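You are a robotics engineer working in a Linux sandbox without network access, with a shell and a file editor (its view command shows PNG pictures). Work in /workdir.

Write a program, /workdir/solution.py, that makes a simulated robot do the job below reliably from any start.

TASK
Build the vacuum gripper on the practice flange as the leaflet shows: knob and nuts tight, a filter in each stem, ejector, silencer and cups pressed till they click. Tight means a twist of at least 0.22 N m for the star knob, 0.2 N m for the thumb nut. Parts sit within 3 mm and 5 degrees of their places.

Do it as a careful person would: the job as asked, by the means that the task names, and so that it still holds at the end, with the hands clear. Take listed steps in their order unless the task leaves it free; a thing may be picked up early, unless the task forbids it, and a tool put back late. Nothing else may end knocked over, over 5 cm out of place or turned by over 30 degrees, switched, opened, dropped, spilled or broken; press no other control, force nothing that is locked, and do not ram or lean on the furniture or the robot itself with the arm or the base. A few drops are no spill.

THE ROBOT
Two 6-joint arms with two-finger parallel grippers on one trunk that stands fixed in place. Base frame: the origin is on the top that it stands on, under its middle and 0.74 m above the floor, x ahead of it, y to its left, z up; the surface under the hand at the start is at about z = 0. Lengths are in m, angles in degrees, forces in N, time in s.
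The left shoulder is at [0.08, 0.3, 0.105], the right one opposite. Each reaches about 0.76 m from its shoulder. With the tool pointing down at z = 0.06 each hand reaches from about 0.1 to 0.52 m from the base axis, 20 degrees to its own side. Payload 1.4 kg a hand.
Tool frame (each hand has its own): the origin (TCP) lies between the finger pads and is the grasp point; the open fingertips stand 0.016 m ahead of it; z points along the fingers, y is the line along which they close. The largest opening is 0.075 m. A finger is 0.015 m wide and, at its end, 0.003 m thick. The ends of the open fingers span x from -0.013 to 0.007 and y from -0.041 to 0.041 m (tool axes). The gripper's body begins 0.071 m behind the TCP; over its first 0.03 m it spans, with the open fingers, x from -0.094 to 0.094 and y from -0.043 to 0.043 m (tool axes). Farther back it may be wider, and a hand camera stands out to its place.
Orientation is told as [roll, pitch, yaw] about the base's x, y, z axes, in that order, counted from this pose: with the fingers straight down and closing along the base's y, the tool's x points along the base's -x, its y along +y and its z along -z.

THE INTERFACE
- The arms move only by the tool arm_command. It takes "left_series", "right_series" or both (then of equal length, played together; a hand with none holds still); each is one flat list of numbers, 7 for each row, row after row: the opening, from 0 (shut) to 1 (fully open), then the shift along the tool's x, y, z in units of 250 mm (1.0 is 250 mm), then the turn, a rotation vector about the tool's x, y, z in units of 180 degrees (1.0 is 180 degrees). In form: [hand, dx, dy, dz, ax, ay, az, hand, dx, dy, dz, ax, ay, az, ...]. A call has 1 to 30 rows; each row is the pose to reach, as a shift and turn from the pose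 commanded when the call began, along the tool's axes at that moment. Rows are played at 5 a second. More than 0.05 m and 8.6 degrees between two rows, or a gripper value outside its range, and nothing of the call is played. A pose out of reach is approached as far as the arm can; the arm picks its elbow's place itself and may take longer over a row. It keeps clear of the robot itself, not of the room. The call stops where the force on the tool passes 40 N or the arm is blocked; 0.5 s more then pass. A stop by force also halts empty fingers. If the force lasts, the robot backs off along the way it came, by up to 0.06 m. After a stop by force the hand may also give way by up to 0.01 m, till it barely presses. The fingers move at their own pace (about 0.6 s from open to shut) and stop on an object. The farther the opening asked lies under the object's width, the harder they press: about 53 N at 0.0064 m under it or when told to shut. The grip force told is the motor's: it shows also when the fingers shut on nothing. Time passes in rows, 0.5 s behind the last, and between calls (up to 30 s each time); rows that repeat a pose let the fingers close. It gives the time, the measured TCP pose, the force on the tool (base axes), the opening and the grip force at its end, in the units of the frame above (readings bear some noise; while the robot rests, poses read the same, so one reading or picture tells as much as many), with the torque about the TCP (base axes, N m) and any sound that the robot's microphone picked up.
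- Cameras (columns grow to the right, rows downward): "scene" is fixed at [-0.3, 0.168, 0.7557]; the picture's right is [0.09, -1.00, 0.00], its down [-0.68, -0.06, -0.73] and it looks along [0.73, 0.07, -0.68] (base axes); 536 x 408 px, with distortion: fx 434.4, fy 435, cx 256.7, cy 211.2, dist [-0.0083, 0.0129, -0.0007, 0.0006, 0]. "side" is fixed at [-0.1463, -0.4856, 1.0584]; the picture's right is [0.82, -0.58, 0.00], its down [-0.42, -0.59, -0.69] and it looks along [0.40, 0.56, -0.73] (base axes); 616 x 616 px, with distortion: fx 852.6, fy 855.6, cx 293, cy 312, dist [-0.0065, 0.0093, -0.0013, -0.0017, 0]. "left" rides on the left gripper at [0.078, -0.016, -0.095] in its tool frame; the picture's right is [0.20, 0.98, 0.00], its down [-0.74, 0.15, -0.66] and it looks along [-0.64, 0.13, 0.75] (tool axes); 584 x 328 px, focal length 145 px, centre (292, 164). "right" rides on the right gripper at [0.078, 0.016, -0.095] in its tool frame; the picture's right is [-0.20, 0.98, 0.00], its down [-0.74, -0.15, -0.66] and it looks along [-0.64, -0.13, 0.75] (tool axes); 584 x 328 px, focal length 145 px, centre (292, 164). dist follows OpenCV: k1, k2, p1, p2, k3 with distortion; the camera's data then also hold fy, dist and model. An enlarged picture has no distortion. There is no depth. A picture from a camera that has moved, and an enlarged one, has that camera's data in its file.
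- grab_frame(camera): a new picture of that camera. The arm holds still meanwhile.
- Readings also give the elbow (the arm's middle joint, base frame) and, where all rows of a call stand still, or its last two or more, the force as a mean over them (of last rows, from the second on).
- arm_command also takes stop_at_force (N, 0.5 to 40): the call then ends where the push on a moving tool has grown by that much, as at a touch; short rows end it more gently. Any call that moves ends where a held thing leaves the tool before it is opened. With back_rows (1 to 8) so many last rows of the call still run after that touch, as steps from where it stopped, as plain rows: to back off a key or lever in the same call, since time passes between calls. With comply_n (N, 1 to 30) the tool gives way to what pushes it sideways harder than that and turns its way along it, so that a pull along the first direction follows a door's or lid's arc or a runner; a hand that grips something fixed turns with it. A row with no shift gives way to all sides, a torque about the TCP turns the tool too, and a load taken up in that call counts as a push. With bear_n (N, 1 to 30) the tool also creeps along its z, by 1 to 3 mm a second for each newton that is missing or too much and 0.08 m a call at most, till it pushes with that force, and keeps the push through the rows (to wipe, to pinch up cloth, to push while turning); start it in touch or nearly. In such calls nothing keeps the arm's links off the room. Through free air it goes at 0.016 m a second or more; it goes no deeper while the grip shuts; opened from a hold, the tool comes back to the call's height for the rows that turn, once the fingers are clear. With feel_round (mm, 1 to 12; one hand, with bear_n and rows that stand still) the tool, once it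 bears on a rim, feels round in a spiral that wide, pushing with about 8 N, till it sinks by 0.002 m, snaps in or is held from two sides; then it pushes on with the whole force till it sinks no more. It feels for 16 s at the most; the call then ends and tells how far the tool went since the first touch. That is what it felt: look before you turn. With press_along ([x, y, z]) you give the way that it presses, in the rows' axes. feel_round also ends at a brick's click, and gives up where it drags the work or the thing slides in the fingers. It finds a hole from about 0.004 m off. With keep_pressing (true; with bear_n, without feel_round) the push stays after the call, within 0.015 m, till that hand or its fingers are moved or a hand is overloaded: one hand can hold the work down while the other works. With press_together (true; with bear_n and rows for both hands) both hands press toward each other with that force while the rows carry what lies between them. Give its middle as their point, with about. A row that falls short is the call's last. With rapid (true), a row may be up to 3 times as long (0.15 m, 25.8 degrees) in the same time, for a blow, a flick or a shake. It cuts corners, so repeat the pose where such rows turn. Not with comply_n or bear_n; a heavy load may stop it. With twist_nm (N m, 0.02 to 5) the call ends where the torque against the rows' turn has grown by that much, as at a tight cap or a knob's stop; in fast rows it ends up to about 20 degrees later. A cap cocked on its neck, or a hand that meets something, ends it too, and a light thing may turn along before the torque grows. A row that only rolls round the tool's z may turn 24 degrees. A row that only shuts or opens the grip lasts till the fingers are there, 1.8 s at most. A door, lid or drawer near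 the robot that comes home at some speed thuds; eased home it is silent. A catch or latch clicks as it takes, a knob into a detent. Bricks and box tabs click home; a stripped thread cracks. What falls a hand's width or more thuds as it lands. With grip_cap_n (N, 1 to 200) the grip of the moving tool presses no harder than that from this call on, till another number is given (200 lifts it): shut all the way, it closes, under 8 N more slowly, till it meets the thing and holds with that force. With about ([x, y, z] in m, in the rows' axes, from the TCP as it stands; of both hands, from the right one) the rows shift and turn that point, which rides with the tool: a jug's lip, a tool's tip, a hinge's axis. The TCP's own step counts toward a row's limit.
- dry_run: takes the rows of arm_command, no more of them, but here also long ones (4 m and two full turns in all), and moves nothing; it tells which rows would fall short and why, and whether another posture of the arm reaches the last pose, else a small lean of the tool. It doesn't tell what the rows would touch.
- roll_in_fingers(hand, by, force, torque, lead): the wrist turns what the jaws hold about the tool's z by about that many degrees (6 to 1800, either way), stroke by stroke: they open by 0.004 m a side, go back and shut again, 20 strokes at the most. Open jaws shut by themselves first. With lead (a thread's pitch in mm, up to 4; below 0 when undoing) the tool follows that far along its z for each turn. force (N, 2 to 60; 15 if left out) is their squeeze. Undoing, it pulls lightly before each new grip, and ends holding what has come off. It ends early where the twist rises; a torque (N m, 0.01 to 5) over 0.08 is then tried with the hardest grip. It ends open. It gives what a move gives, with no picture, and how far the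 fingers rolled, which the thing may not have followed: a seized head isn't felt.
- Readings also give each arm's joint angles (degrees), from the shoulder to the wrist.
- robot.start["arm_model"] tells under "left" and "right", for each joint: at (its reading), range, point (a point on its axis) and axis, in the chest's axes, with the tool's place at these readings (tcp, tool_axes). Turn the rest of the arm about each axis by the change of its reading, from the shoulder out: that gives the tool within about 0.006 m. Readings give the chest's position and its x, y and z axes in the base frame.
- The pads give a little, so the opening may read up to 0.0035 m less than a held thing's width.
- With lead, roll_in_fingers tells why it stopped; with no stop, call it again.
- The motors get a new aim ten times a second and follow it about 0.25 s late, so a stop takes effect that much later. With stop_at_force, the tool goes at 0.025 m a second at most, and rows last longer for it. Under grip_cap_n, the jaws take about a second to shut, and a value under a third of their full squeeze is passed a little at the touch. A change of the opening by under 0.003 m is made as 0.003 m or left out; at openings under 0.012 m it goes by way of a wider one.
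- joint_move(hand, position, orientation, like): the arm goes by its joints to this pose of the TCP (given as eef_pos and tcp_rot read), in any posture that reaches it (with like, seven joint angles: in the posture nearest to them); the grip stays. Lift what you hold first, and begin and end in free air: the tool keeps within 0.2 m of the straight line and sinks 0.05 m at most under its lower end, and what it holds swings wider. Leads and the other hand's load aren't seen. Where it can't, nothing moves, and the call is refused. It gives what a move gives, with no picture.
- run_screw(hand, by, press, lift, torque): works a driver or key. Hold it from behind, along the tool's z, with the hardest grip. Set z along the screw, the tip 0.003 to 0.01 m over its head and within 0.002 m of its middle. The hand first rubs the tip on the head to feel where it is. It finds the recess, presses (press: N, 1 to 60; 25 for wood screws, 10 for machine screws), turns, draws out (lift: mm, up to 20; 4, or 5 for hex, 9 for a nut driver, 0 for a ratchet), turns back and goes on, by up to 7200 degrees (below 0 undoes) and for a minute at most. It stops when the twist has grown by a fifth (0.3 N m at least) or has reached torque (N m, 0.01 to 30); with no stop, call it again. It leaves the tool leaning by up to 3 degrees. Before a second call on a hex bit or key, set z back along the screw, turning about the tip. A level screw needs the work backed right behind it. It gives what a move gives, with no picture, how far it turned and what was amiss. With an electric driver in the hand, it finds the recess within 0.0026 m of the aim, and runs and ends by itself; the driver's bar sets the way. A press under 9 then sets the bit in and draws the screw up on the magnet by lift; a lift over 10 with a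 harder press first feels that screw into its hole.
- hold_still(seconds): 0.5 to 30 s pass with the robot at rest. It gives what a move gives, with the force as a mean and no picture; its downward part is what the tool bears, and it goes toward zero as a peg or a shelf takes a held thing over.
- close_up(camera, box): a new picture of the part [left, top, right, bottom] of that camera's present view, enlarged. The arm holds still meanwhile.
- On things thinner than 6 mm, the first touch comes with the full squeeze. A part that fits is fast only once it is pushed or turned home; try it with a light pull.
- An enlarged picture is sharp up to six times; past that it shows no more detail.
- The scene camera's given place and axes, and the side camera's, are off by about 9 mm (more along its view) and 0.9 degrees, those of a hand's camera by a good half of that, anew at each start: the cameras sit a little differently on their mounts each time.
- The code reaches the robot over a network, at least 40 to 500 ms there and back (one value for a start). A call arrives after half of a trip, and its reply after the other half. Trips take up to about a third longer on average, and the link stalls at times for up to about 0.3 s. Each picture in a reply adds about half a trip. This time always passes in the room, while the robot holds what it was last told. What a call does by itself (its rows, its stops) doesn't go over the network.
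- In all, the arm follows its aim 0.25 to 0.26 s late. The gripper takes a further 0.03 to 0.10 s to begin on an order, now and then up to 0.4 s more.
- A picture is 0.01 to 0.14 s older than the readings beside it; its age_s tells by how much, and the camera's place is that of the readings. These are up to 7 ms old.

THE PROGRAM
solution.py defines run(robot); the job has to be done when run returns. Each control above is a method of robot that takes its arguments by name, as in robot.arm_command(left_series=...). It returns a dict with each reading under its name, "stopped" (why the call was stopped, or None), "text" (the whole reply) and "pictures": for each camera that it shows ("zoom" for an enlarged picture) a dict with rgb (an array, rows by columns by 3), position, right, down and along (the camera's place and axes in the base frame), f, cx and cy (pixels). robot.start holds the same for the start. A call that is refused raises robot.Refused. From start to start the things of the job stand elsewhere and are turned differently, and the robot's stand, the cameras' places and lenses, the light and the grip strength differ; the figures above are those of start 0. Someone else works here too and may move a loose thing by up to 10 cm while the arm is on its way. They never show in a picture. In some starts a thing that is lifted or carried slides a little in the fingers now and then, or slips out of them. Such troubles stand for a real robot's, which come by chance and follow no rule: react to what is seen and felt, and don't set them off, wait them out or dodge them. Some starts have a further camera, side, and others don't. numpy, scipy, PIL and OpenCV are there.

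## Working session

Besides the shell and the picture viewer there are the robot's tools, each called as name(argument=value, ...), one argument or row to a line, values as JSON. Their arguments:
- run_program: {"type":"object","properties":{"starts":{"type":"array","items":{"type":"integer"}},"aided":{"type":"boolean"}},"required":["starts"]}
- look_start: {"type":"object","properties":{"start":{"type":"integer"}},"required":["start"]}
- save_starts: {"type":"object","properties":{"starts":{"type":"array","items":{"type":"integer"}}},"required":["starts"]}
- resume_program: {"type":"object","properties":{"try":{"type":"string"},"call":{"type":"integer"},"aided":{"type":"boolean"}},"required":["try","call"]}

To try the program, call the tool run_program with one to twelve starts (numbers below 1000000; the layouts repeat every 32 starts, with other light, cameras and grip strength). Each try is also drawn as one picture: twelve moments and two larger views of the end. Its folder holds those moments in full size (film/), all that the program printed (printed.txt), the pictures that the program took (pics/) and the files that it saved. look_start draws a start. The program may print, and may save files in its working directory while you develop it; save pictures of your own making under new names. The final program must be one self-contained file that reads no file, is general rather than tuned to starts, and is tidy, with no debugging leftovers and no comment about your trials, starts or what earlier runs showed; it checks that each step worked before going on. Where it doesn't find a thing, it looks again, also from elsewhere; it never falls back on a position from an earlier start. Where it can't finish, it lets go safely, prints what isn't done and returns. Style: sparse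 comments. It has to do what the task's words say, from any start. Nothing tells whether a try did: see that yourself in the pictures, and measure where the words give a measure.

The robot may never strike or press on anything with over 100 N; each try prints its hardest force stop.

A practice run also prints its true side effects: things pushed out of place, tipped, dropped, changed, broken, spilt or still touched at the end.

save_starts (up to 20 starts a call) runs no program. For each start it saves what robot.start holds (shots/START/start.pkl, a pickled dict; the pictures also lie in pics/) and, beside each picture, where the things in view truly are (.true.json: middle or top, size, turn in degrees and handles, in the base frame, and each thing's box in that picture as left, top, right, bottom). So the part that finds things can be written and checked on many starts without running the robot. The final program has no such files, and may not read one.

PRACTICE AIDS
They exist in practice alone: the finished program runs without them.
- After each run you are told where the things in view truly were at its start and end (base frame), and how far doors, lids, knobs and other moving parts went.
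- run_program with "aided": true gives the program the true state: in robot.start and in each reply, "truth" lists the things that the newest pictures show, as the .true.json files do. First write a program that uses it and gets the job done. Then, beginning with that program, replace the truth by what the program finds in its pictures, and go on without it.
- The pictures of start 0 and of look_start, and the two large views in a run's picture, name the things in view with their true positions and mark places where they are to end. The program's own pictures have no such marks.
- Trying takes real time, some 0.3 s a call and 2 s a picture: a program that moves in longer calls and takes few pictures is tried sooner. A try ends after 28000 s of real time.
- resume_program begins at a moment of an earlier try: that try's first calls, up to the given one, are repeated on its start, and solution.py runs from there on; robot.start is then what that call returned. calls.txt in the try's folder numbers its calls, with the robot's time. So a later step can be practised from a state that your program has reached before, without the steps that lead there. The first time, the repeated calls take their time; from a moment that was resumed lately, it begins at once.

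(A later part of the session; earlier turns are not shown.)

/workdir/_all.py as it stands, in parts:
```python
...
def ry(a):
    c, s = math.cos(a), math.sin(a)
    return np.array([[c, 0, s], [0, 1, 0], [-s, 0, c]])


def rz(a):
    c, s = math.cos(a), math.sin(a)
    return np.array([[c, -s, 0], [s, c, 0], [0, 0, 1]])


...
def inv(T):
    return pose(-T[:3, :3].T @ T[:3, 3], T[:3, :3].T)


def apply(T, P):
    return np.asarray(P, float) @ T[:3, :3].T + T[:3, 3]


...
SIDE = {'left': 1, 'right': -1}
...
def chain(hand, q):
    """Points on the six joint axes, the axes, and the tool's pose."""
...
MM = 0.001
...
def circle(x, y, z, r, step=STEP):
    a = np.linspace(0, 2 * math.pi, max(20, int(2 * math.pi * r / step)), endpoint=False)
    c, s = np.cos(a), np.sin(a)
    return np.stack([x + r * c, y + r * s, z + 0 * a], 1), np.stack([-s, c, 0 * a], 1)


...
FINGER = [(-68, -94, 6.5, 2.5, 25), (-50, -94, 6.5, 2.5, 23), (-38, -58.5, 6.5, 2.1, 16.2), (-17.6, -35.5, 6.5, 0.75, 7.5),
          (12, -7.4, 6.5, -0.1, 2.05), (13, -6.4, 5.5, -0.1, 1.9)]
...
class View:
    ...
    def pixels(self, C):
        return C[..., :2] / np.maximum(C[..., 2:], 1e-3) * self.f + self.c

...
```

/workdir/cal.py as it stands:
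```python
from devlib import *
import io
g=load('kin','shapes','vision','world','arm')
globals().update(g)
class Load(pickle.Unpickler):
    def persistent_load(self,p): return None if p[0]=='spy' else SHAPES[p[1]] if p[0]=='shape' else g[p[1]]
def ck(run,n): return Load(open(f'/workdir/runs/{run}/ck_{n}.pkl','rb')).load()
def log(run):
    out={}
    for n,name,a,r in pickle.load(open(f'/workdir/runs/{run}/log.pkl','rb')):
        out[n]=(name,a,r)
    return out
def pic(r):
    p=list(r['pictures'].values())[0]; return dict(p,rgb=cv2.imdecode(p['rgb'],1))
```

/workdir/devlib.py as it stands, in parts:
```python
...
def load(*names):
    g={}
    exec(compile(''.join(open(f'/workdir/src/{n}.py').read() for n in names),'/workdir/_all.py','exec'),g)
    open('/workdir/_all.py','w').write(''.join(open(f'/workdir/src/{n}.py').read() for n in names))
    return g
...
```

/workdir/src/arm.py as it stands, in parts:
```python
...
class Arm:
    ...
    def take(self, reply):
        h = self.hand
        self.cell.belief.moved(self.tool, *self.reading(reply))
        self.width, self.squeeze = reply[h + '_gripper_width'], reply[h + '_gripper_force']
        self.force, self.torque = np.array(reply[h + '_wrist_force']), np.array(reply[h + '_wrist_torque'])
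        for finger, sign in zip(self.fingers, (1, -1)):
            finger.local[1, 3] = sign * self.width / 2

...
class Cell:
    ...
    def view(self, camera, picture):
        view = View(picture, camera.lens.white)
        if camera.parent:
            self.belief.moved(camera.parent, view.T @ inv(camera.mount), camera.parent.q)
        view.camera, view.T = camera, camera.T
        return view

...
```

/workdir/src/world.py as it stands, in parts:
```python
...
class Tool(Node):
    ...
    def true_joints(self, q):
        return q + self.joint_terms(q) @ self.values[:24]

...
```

View /workdir/v/a.png

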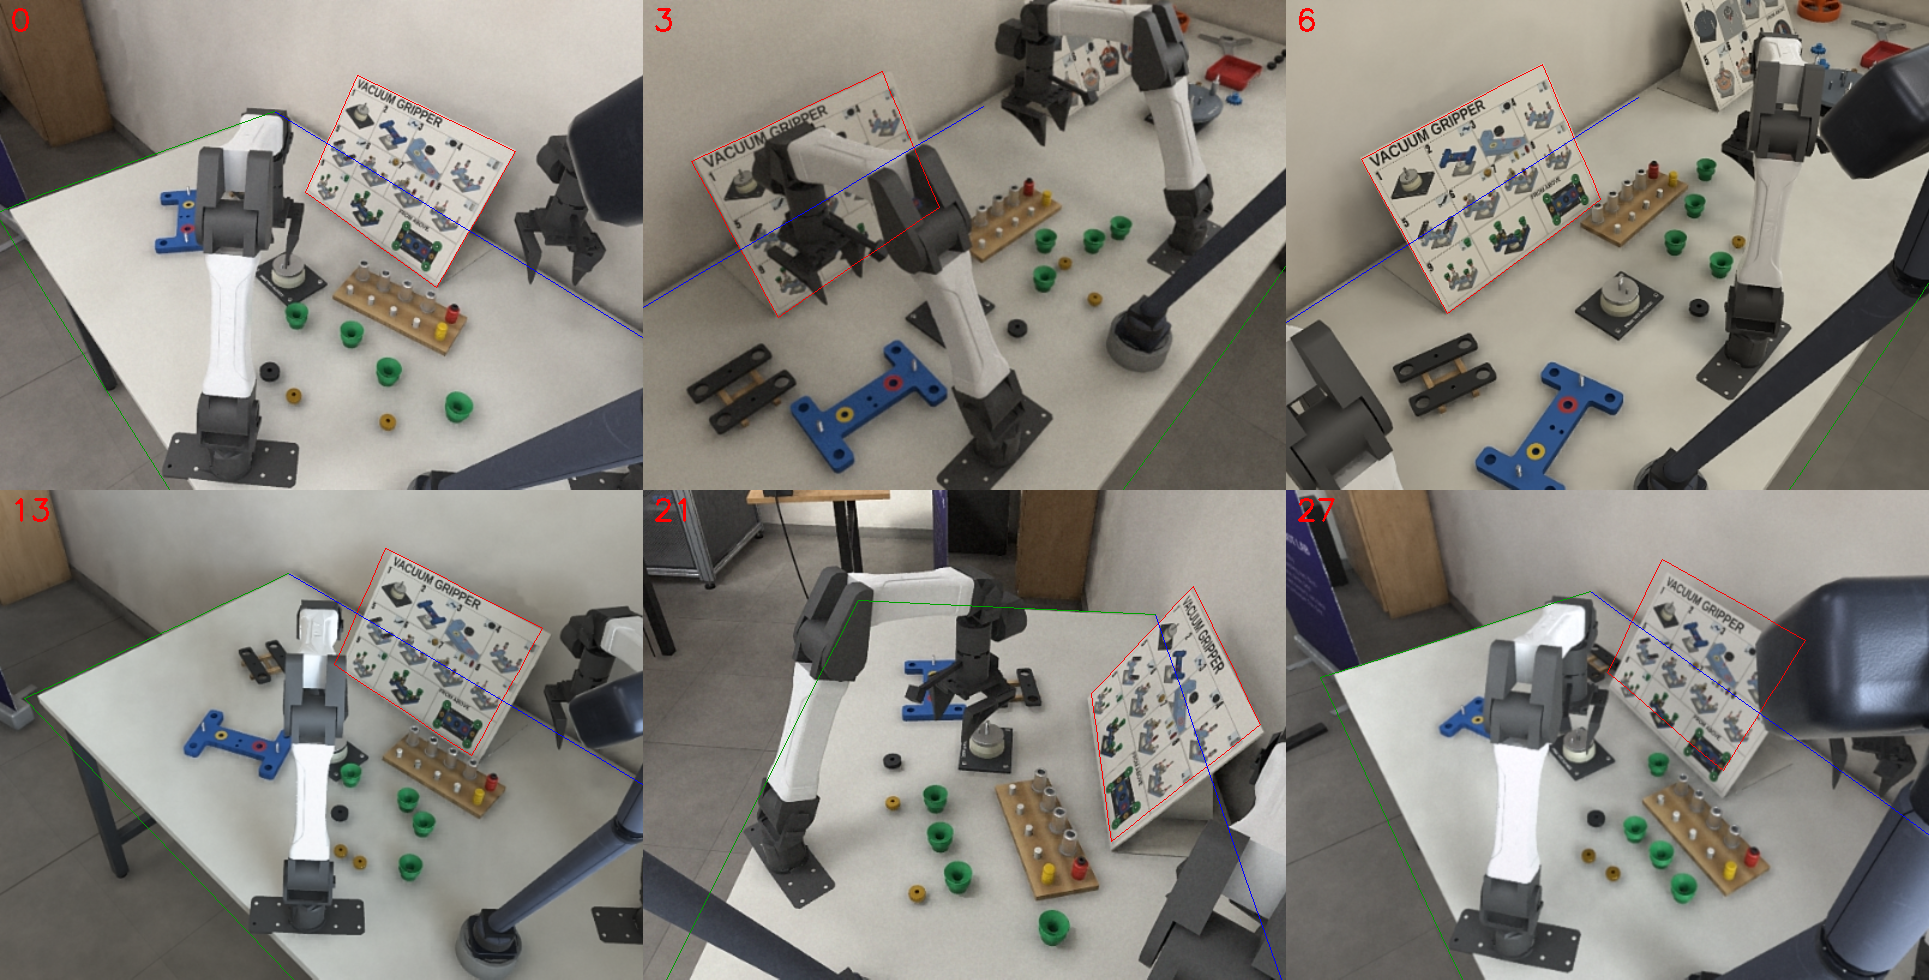

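```bash
cd /workdir && cat > src/room.py <<'E'


# ---------------------------------------------------------------- room for the arm

def balls(a, b, radius, n):
    return np.linspace([*a, radius], [*b, radius], n)


def finger_balls():
    z, x0, x1, y0, y1 = np.array(FINGER, float).T
    out = []
    for at in (11, 5, -2, -10, -18, -28, -38, -52):
        a, b, inner, outer = (np.interp(at, z, side) for side in (x0, x1, y0, y1))
        r = (outer - inner) / 2
        out.append(balls((a + r, inner + r, at), (b - r, inner + r, at), r, math.ceil((b - a) / (r + 5))))
    return np.vstack(out) * MM


FINGER_BALLS = finger_balls()
PALM_BALLS = np.vstack([balls((x, -32, -76), (x, 32, -76), 18, 4) for x in (-6, -31, -57, -82)]
                       + [balls((-44, 0, -105), (-44, 0, -150), 34, 3), [(-85, 0, -102, 22)]]) * MM


def hand_balls(hand, width):
    """The hand as balls (x, y, z, radius) in the tool frame; the fingers' come first."""
    camera = (78, -16 * SIDE[hand], -95)
    finger = FINGER_BALLS + [0, width / 2, 0, 0]
    return np.vstack([finger, finger * [1, -1, 1, 1], PALM_BALLS, balls((-15, 0, -135), camera, 10, 7) * MM, np.array([*camera, 20]) * MM])


def link_balls(hand, q):
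    """Balls for the column and upper arm, and for the forearm and wrist."""
    base, shoulder, elbow, wrist, cross, _ = chain(hand, q)[0]
    crook = elbow + rz(q[0]) @ ry(q[1] + q[2]) @ [-0.06, 0, 0]
    return (np.vstack([balls(base * [1, 1, 0.3], base, 0.048, 3), balls(shoulder, elbow, 0.038, 7)]),
            np.vstack([balls(elbow, crook, 0.052, 2), balls(crook, wrist, 0.036, 6), balls(wrist, cross, 0.044, 3),
                       [[*(wrist + rz(q[0]) @ ry(q[1:4].sum()) @ [-0.045, 0, 0.065]), 0.035]]]))


MAST = np.vstack([balls((0, 0, 0.01), (0, 0, 0.06), 0.05, 2), balls((0, 0, 0.1), (0, 0, 0.7), 0.03, 20)])


def placed(T, local):
    return np.column_stack([apply(T, local[:, :3]), local[:, 3]])
E
cat > t.py <<'E'
from cal import *
globals().update(load('kin','shapes','vision','world','room','arm'))
ims=[]
for run,c,picks in (('025_start0',('023_start0',229),(234,242)),('020_start0',('019_start0',46),(65,66)),('024_start0',('023_start0',229),(232,233))):
    W=ck(*c); cell=W['cell']; L=cell.arms[0]; lg=log(run)
    for n in sorted(lg):
        name,a,r=lg[n]
        if 'left_eef_pos' in r:
            for arm in cell.arms: arm.take(r)
        elif n in picks:
            cam=[c for c in cell.fixed if c.name==a['camera']][0]
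            v=cell.view(cam,pic(r)); im=v.rgb[:,:,::-1].copy(); k=616/im.shape[1]; im=cv2.resize(im,None,fx=k,fy=k)
            B=[MAST]
            for A in cell.arms: B+=[placed(A.T,hand_balls(A.hand,A.width)),*link_balls(A.hand,A.tool.true_joints(A.tool.q))]
            B=np.vstack(B); C=apply(inv(v.T),B[:,:3]); m=np.zeros(im.shape[:2],np.uint8)
            for u,c,b in zip(v.pixels(C),C,B):
                if c[2]>0.05: cv2.circle(m,tuple((u*k).astype(int)),int(b[3]*v.f[0]*k/c[2]),1,-1)
            im[cv2.morphologyEx(m,cv2.MORPH_GRADIENT,np.ones((2,2)))>0]=(0,0,255)
            ims.append(np.pad(im,((0,616-im.shape[0]),(0,0),(0,0))))
cv2.imwrite('v/a.png',np.vstack([np.hstack(ims[:3]),np.hstack(ims[3:])]))
E
rm -f v/*.png; python3 t.py
```

```text
(no output)
```

View /workdir/v/a.png

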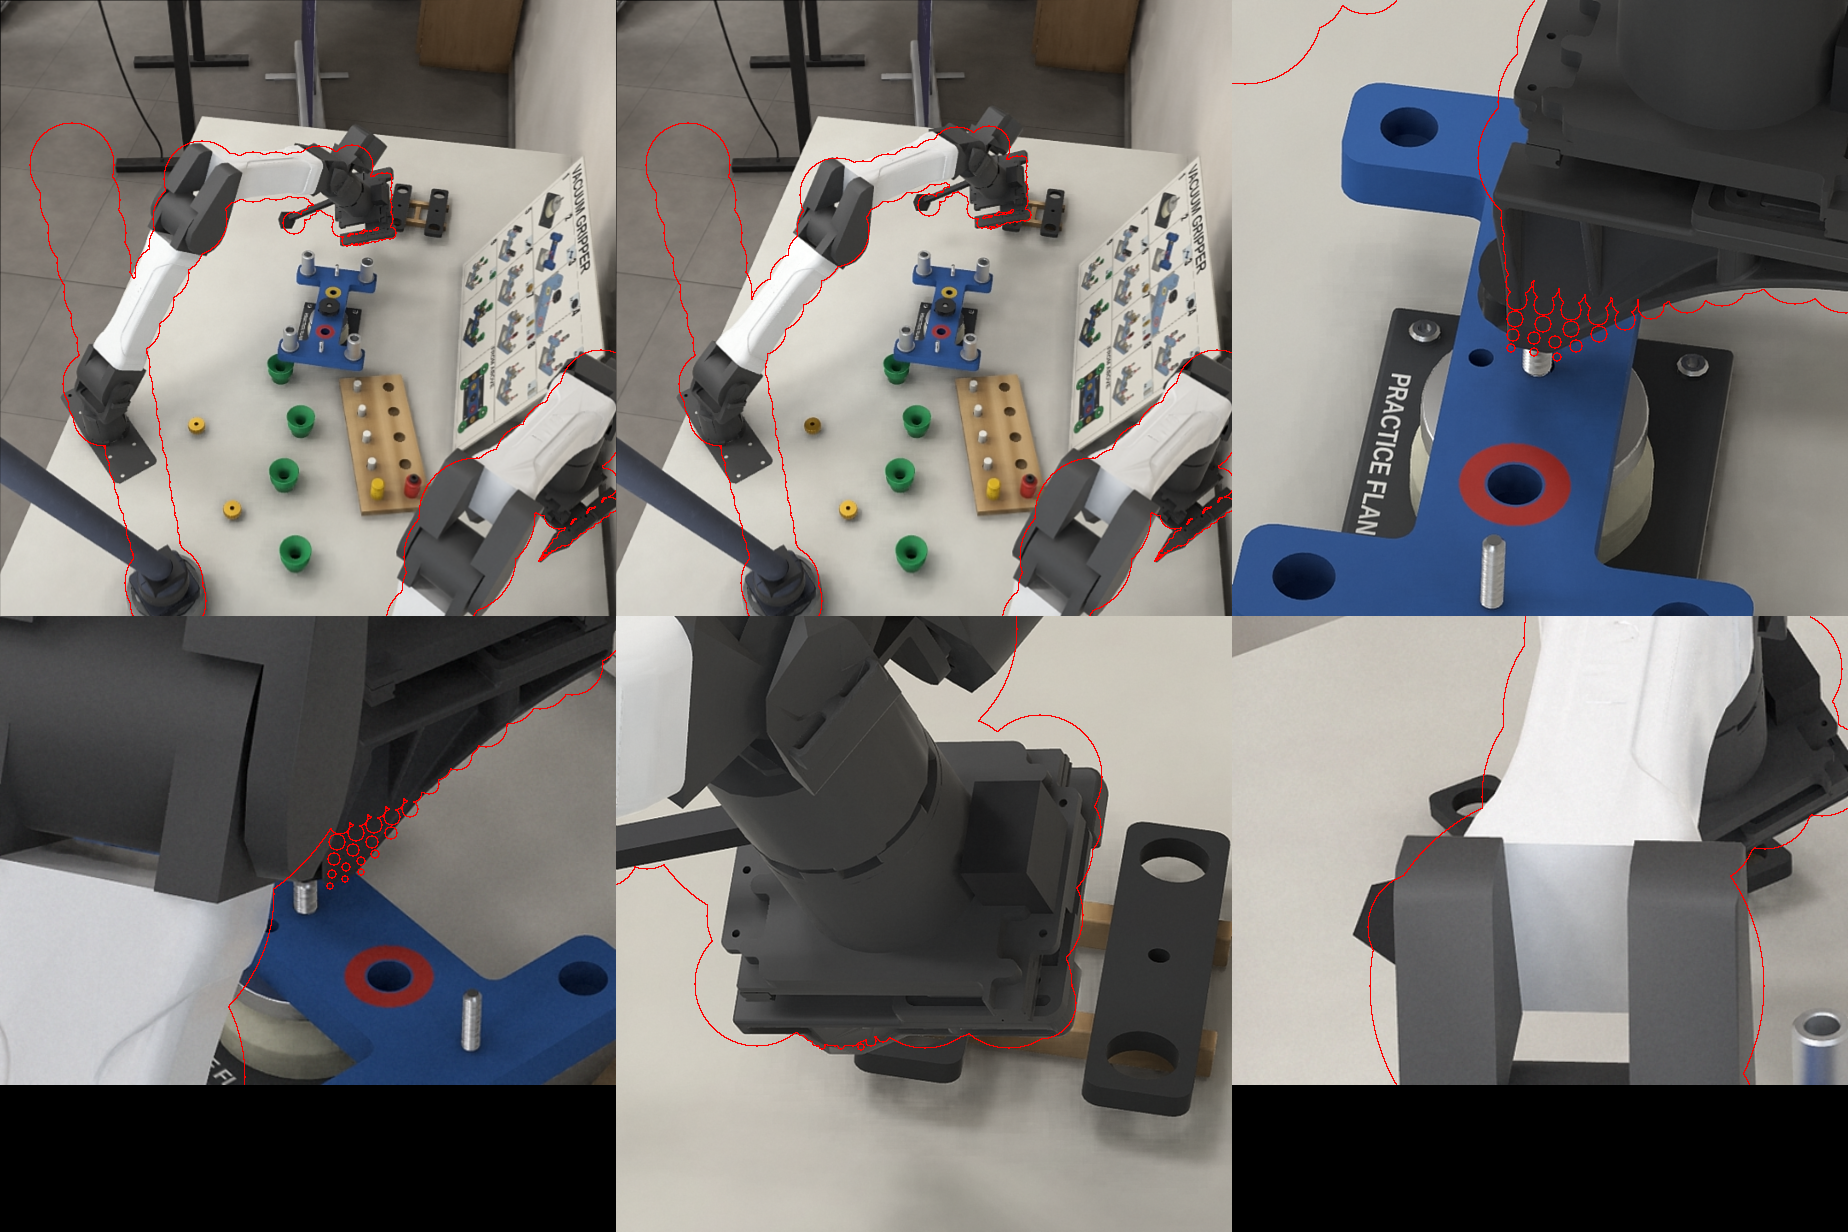

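```bash
cd /workdir && cat b.sh last.sh && wc -l src/*.py && cat src/kin.py src/shapes.py
```

```text
#!/bin/bash
cd /workdir/src; cat $(for n in kin shapes vision world arm dbg x0 "$@"; do echo $n.py; done) > ../solution.py; python3 -m py_compile ../solution.py
#!/bin/bash
cd /workdir; d=$(ls -d runs/* | tail -1); echo $d; grep -v "${1:-zzzz}" $d/notes.txt | cut -c1-${2:-300}
  173 src/arm.py
   52 src/arm0.py
   87 src/dbg.py
   15 src/dbg0.py
   22 src/e1.py
    8 src/e2.py
   19 src/e3.py
   16 src/e4.py
  127 src/kin.py
   44 src/room.py
  153 src/shapes.py
   29 src/t1.py
   37 src/t2.py
   21 src/t3.py
  253 src/vision.py
  190 src/world.py
  257 src/x0.py
 1503 total
import math

import cv2
import numpy as np
from scipy.spatial.transform import Rotation

DOWN = np.diag([-1.0, 1.0, -1.0])
UP = np.array([0.0, 0.0, 1.0])


def rot(v):
    return Rotation.from_rotvec(np.asarray(v, float)).as_matrix()


def rotvec(R):
    return Rotation.from_matrix(R).as_rotvec()


def rx(a):
    c, s = math.cos(a), math.sin(a)
    return np.array([[1, 0, 0], [0, c, -s], [0, s, c]])


def ry(a):
    c, s = math.cos(a), math.sin(a)
    return np.array([[c, 0, s], [0, 1, 0], [-s, 0, c]])


def rz(a):
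    c, s = math.cos(a), math.sin(a)
    return np.array([[c, -s, 0], [s, c, 0], [0, 0, 1]])


def pose(p=(0, 0, 0), R=None):
    T = np.eye(4)
    T[:3, 3] = p
    if R is not None:
        T[:3, :3] = R
    return T


def inv(T):
    return pose(-T[:3, :3].T @ T[:3, 3], T[:3, :3].T)


def apply(T, P):
    return np.asarray(P, float) @ T[:3, :3].T + T[:3, 3]


def unit(v):
    return np.asarray(v, float) / np.linalg.norm(v)


def wrap(a):
    return (a + math.pi) % (2 * math.pi) - math.pi


def rpy_to_R(rpy):
    return Rotation.from_euler('xyz', rpy, degrees=True).as_matrix() @ DOWN


def R_to_rpy(R):
    return Rotation.from_matrix(R @ DOWN).as_euler('xyz', degrees=True)


# Joint vector: turn, shoulder, elbow, wrist pitch, wrist yaw, roll; radians, the same sense on both arms.
SIDE = {'left': 1, 'right': -1}
UPPER, FORE, FORE_BEND = 0.264, 0.25224, math.atan2(0.06, 0.245)
WRIST, HAND, CRANK = 0.074, 0.1663, 0.044
LOW = np.radians([-148, -88, 16, -88, -88, -118])
HIGH = np.radians([148, 118, 175, 88, 88, 118])


def foot(hand):
    return np.array([0.06, 0.3 * SIDE[hand], 0.105])


def joints_of(hand, angles):
    a, s = np.radians(angles), SIDE[hand]
    return np.array([-s * a[0], a[1], a[3], a[4], s * (a[5] - math.pi / 2), s * a[6]])


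def chain(hand, q):
    """Points on the six joint axes, the axes, and the tool's pose."""
    R1 = rz(q[0])
    shoulder = foot(hand) + 0.02 * R1[:, 0]
    elbow = shoulder + UPPER * (R1 @ ry(q[1]))[:, 2]
    wrist = elbow + FORE * (R1 @ ry(q[1] + q[2] - FORE_BEND))[:, 2]
    R4 = R1 @ ry(q[1] + q[2] + q[3])
    cross = wrist + WRIST * R4[:, 2]
    R5 = R4 @ rx(-q[4])
    R6 = R5 @ rz(-q[5])
    T = pose(cross + R6 @ [CRANK, 0, HAND], R6)
    points = np.array([foot(hand), shoulder, elbow, wrist, cross, cross])
    axes = np.array([UP, R1[:, 1], R1[:, 1], R1[:, 1], -R4[:, 0], -R5[:, 2]])
    return points, axes, T


def forward(hand, q):
    return chain(hand, q)[2]


def inverse(hand, T):
    """Joint vector for a tool pose (limits unchecked), or None if it lies too far."""
    R = T[:3, :3]
    c = T[:3, 3] - R @ [CRANK, 0, HAND] - foot(hand)
    q0 = math.atan2(c[1], c[0])
    L = rz(-q0) @ R
    q4 = math.asin(max(-1.0, min(1.0, L[1, 2])))
    pitch = math.atan2(L[0, 2], L[2, 2]) % (2 * math.pi)
    E = (ry(pitch) @ rx(-q4)).T @ L
    q5 = -math.atan2(E[1, 0], E[0, 0])
    r = math.hypot(c[0], c[1]) - 0.02 - WRIST * math.sin(pitch)
    h = c[2] - WRIST * math.cos(pitch)
    cos = (r * r + h * h - UPPER ** 2 - FORE ** 2) / (2 * UPPER * FORE)
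    if abs(cos) > 1:
        return None
    bend = math.acos(cos)
    q1 = math.atan2(r, h) - math.atan2(FORE * math.sin(bend), UPPER + FORE * math.cos(bend))
    q2 = bend + FORE_BEND
    return np.array([q0, q1, q2, pitch - q1 - q2, q4, q5])


def slack(hand, T):
    """Degrees left to the nearest joint limit; negative when out of reach."""
    q = inverse(hand, T)
    return -90.0 if q is None else math.degrees(min((q - LOW).min(), (HIGH - q).min()))


# ---------------------------------------------------------------- shapes of the parts (mm in, metres kept)

MM = 0.001
STEP = 1.6 * MM


def circle(x, y, z, r, step=STEP):
    a = np.linspace(0, 2 * math.pi, max(20, int(2 * math.pi * r / step)), endpoint=False)
    c, s = np.cos(a), np.sin(a)
    return np.stack([x + r * c, y + r * s, z + 0 * a], 1), np.stack([-s, c, 0 * a], 1)


def segment(a, b, step=STEP):
    a, b = np.asarray(a, float), np.asarray(b, float)
    n = max(1, int(np.linalg.norm(b - a) / step))
    return a + np.outer((np.arange(n) + 0.5) / n, b - a), np.tile(unit(b - a), (n, 1))


def joined(curves):
    return tuple(np.concatenate(column) for column in zip(*curves))


class Round:
    """An upright turned piece, given as (radius, height) pairs from below."""

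    def __init__(self, cue, profile, at=(0, 0)):
        self.cue = cue
        self.r, self.z = np.array(profile, float).T * MM
        self.x, self.y = np.array(at, float) * MM
        self.z0, self.z1 = self.z[0], self.z[-1]
        self.centre = np.array([self.x, self.y, (self.z0 + self.z1) / 2])
        self.size = math.hypot(self.r.max(), (self.z1 - self.z0) / 2)
        self.rims = [circle(self.x, self.y, z, r) for r, z in zip(self.r, self.z)]

    def inside(self, P):
        return np.hypot(P[..., 0] - self.x, P[..., 1] - self.y) < np.interp(P[..., 2], self.z, self.r)

    def edges(self, eye):
        curves = list(self.rims)
        away, bearing = math.hypot(eye[0] - self.x, eye[1] - self.y), math.atan2(eye[1] - self.y, eye[0] - self.x)
        for r0, z0, r1, z1 in zip(self.r, self.z, self.r[1:], self.z[1:]):
            reach = r0 + (r1 - r0) * (eye[2] - z0) / (z1 - z0)
            if z1 - z0 > 2.5 * MM and abs(reach) < away:
                for sign in (-1, 1):
                    a = bearing + sign * math.acos(reach / away)
                    c, s = math.cos(a), math.sin(a)
                    curves.append(segment([self.x + r0 * c, self.y + r0 * s, z0], [self.x + r1 * c, self.y + r1 * s, z1]))
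        return joined(curves)


class Slab:
    """A level plate with rounded corners."""

    def __init__(self, cue, length, width, z0, z1, corner=0.0, at=(0, 0), step=2.5):
        self.cue = cue
        self.half = np.array([length, width]) * MM / 2
        self.z0, self.z1, self.corner = z0 * MM, z1 * MM, corner * MM
        self.centre = np.array([*at, (z0 + z1) / 2]) * MM
        self.size = math.hypot(*self.half, (self.z1 - self.z0) / 2)
        (a, b), (c, d) = self.half, self.half - self.corner
        curves = []
        for z in (self.z0, self.z1):
            for s in (-1, 1):
                curves += [segment([-c, s * b, z], [c, s * b, z], step * MM), segment([s * a, -d, z], [s * a, d, z], step * MM)]
            if corner > 2:
                P, T = circle(0, 0, z, self.corner)
                curves.append((P + np.sign(P) * [c, d, 0], T))
        P, T = joined(curves)
        self.outline = P + [*self.centre[:2], 0], T

    def inside(self, P):
        d = np.maximum(np.abs(P[..., :2] - self.centre[:2]) - self.half + self.corner, 0)
        return np.hypot(d[..., 0], d[..., 1]) <= self.corner

    def edges(self, eye):
        return self.outline


class Wedge:
    """A piece of oblong section, given as rows (z, x0, x1, y0, y1)."""

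    def __init__(self, cue, rows):
        self.cue = cue
        self.z, *self.sides = np.array(rows, float).T * MM
        self.z0, self.z1 = self.z[0], self.z[-1]
        x0, x1, y0, y1 = self.sides
        ribs = np.array([np.stack([x, y, self.z], 1) for x, y in ((x0, y0), (x1, y0), (x1, y1), (x0, y1))])
        self.centre = (ribs.min((0, 1)) + ribs.max((0, 1))) / 2
        self.size = np.linalg.norm(ribs - self.centre, axis=2).max()
        self.outline = joined([segment(a, b, MM) for rib in ribs for a, b in zip(rib, rib[1:])]
                              + [segment(ribs[k - 1, -1], ribs[k, -1], 0.3 * MM) for k in range(4)])

    def inside(self, P):
        x0, x1, y0, y1 = (np.interp(P[..., 2], self.z, side) for side in self.sides)
        return (P[..., 0] > x0) & (P[..., 0] < x1) & (P[..., 1] > y0) & (P[..., 1] < y1)

    def edges(self, eye):
        return self.outline


class Shape:
    """Solid pieces, and marks: level circles (cue of their inside, x, y, z, radius)."""

    def __init__(self, solids, marks=()):
        self.solids = solids
        self.marks = []
        for cue, *place in marks:
            x, y, z, r = np.array(place, float) * MM
            P, T = circle(x, y, z, r)
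            self.marks.append((cue, P, T, np.cross(T, UP)))


CORNERS = [(i, j) for i in (-1, 1) for j in (-1, 1)]
STEM_AT, STUD_AT, PORT_AT = (87, 50), 87, 45
FLANGE_TOP, FRAME_THICK, COLLAR, KEEPER_THICK, TRAY_TOP, REST_TOP = 42, 16, 4, 8, 14, 12

FINGER = [(-68, -94, 6.5, 2.5, 25), (-50, -94, 6.5, 2.5, 23), (-38, -58.5, 6.5, 2.1, 16.2), (-17.6, -35.5, 6.5, 0.75, 7.5),
          (12, -7.4, 6.5, -0.1, 2.05), (13, -6.4, 5.5, -0.1, 1.9)]


def finger(sign):
    rows = [(z, x0, x1, *sorted((sign * y0, sign * y1))) for z, x0, x1, y0, y1 in FINGER]
    return Shape([Wedge(None, rows[:3]), Wedge('dark', rows[2:4]), Wedge('dark', rows[3:])])


# Each part's origin is the middle of the face that it rests on once built in.
SHAPES = {
    'finger+': finger(1), 'finger-': finger(-1),
    'palm': Shape([Slab(None, 106, 92, -89, -61, 0, (-44, 0)), Round(None, [(29, -165), (29, -89)], (-44, 0))]),
    'flange': Shape(
        [Slab('dark', 130, 100, 0, 6), Round('light', [(34, 6), (34, 17), (28, 30)]),
         Round('any', [(31.5, 34), (31.5, 42)]), Round('any', [(4, 42), (4, 71), (3, 72)]),
         Round('any', [(3, 42), (3, 52), (1.5, 54)], (0, -16))],
        [('light', 54 * i, 39 * j, 7, 4.6) for i, j in CORNERS]),
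    'frame': Shape(
        [Slab('blue', 150, 48, 0, 16)] + [Slab('blue', 34, 136, 0, 16, 7, (s * STUD_AT, 0)) for s in (-1, 1)]
        + [Round('any', [(3, 16), (3, 39), (2, 40)], (s * STUD_AT, 0)) for s in (-1, 1)],
        [('hole', i * STEM_AT[0], j * STEM_AT[1], 16, 8.3) for i, j in CORNERS]
        + [('yellow', -PORT_AT, 0, 16.1, 13), ('red', PORT_AT, 0, 16.1, 15), ('hole', 0, 0, 16, 4.3), ('hole', 0, -16, 16, 3.4)]),
    'keeper': Shape([Slab('dark', 34, 136, 0, 8, 6)], [('any', 0, s * STEM_AT[1], 8, 11.4) for s in (-1, 1)] + [('hole', 0, 0, 8, 3.5)]),
    'rest': Shape([Slab('wood', 112, 10, 0, 12, 0, (0, s * 28)) for s in (-1, 1)]),
    'tray': Shape([Slab('wood', 240, 100, 0, 14, step=4)]),
    'stem': Shape([Round(None, [(8, -10), (8, 0)]), Round('any', [(14, 0), (14, 4)]), Round('any', [(11, 4), (11, 38.5), (9.5, 40)])],
                  [('hole', 0, 0, 39.5, 6.6), ('any', 0, 0, 4, 14)]),
    'filter': Shape([Round('white', [(6, 0), (6, 23), (5, 24)])]),
    'silencer': Shape([Round(None, [(5, -10), (5, 0)]), Round('yellow', [(9, 0), (9, 30), (7, 32)])]),
    'ejector': Shape([Round(None, [(7, -10), (7, 0)]), Round('red', [(11, 0), (11, 30), (9, 32)]), Round('dark', [(6.5, 32), (6.5, 38)])]),
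    'knob': Shape([Round('dark', [(17.2, 0), (17.2, 16)])], [('hole', 0, 0, 16, 4.2)]),
    'nut': Shape([Round('yellow', [(12.5, 0), (12.5, 13)])], [('hole', 0, 0, 13, 3.3)]),
    'cup': Shape([Round('green', [(14.5, 0), (14.5, 12), (19.5, 18.5), (14, 25), (21, 34), (21, 35)])]),
}
```

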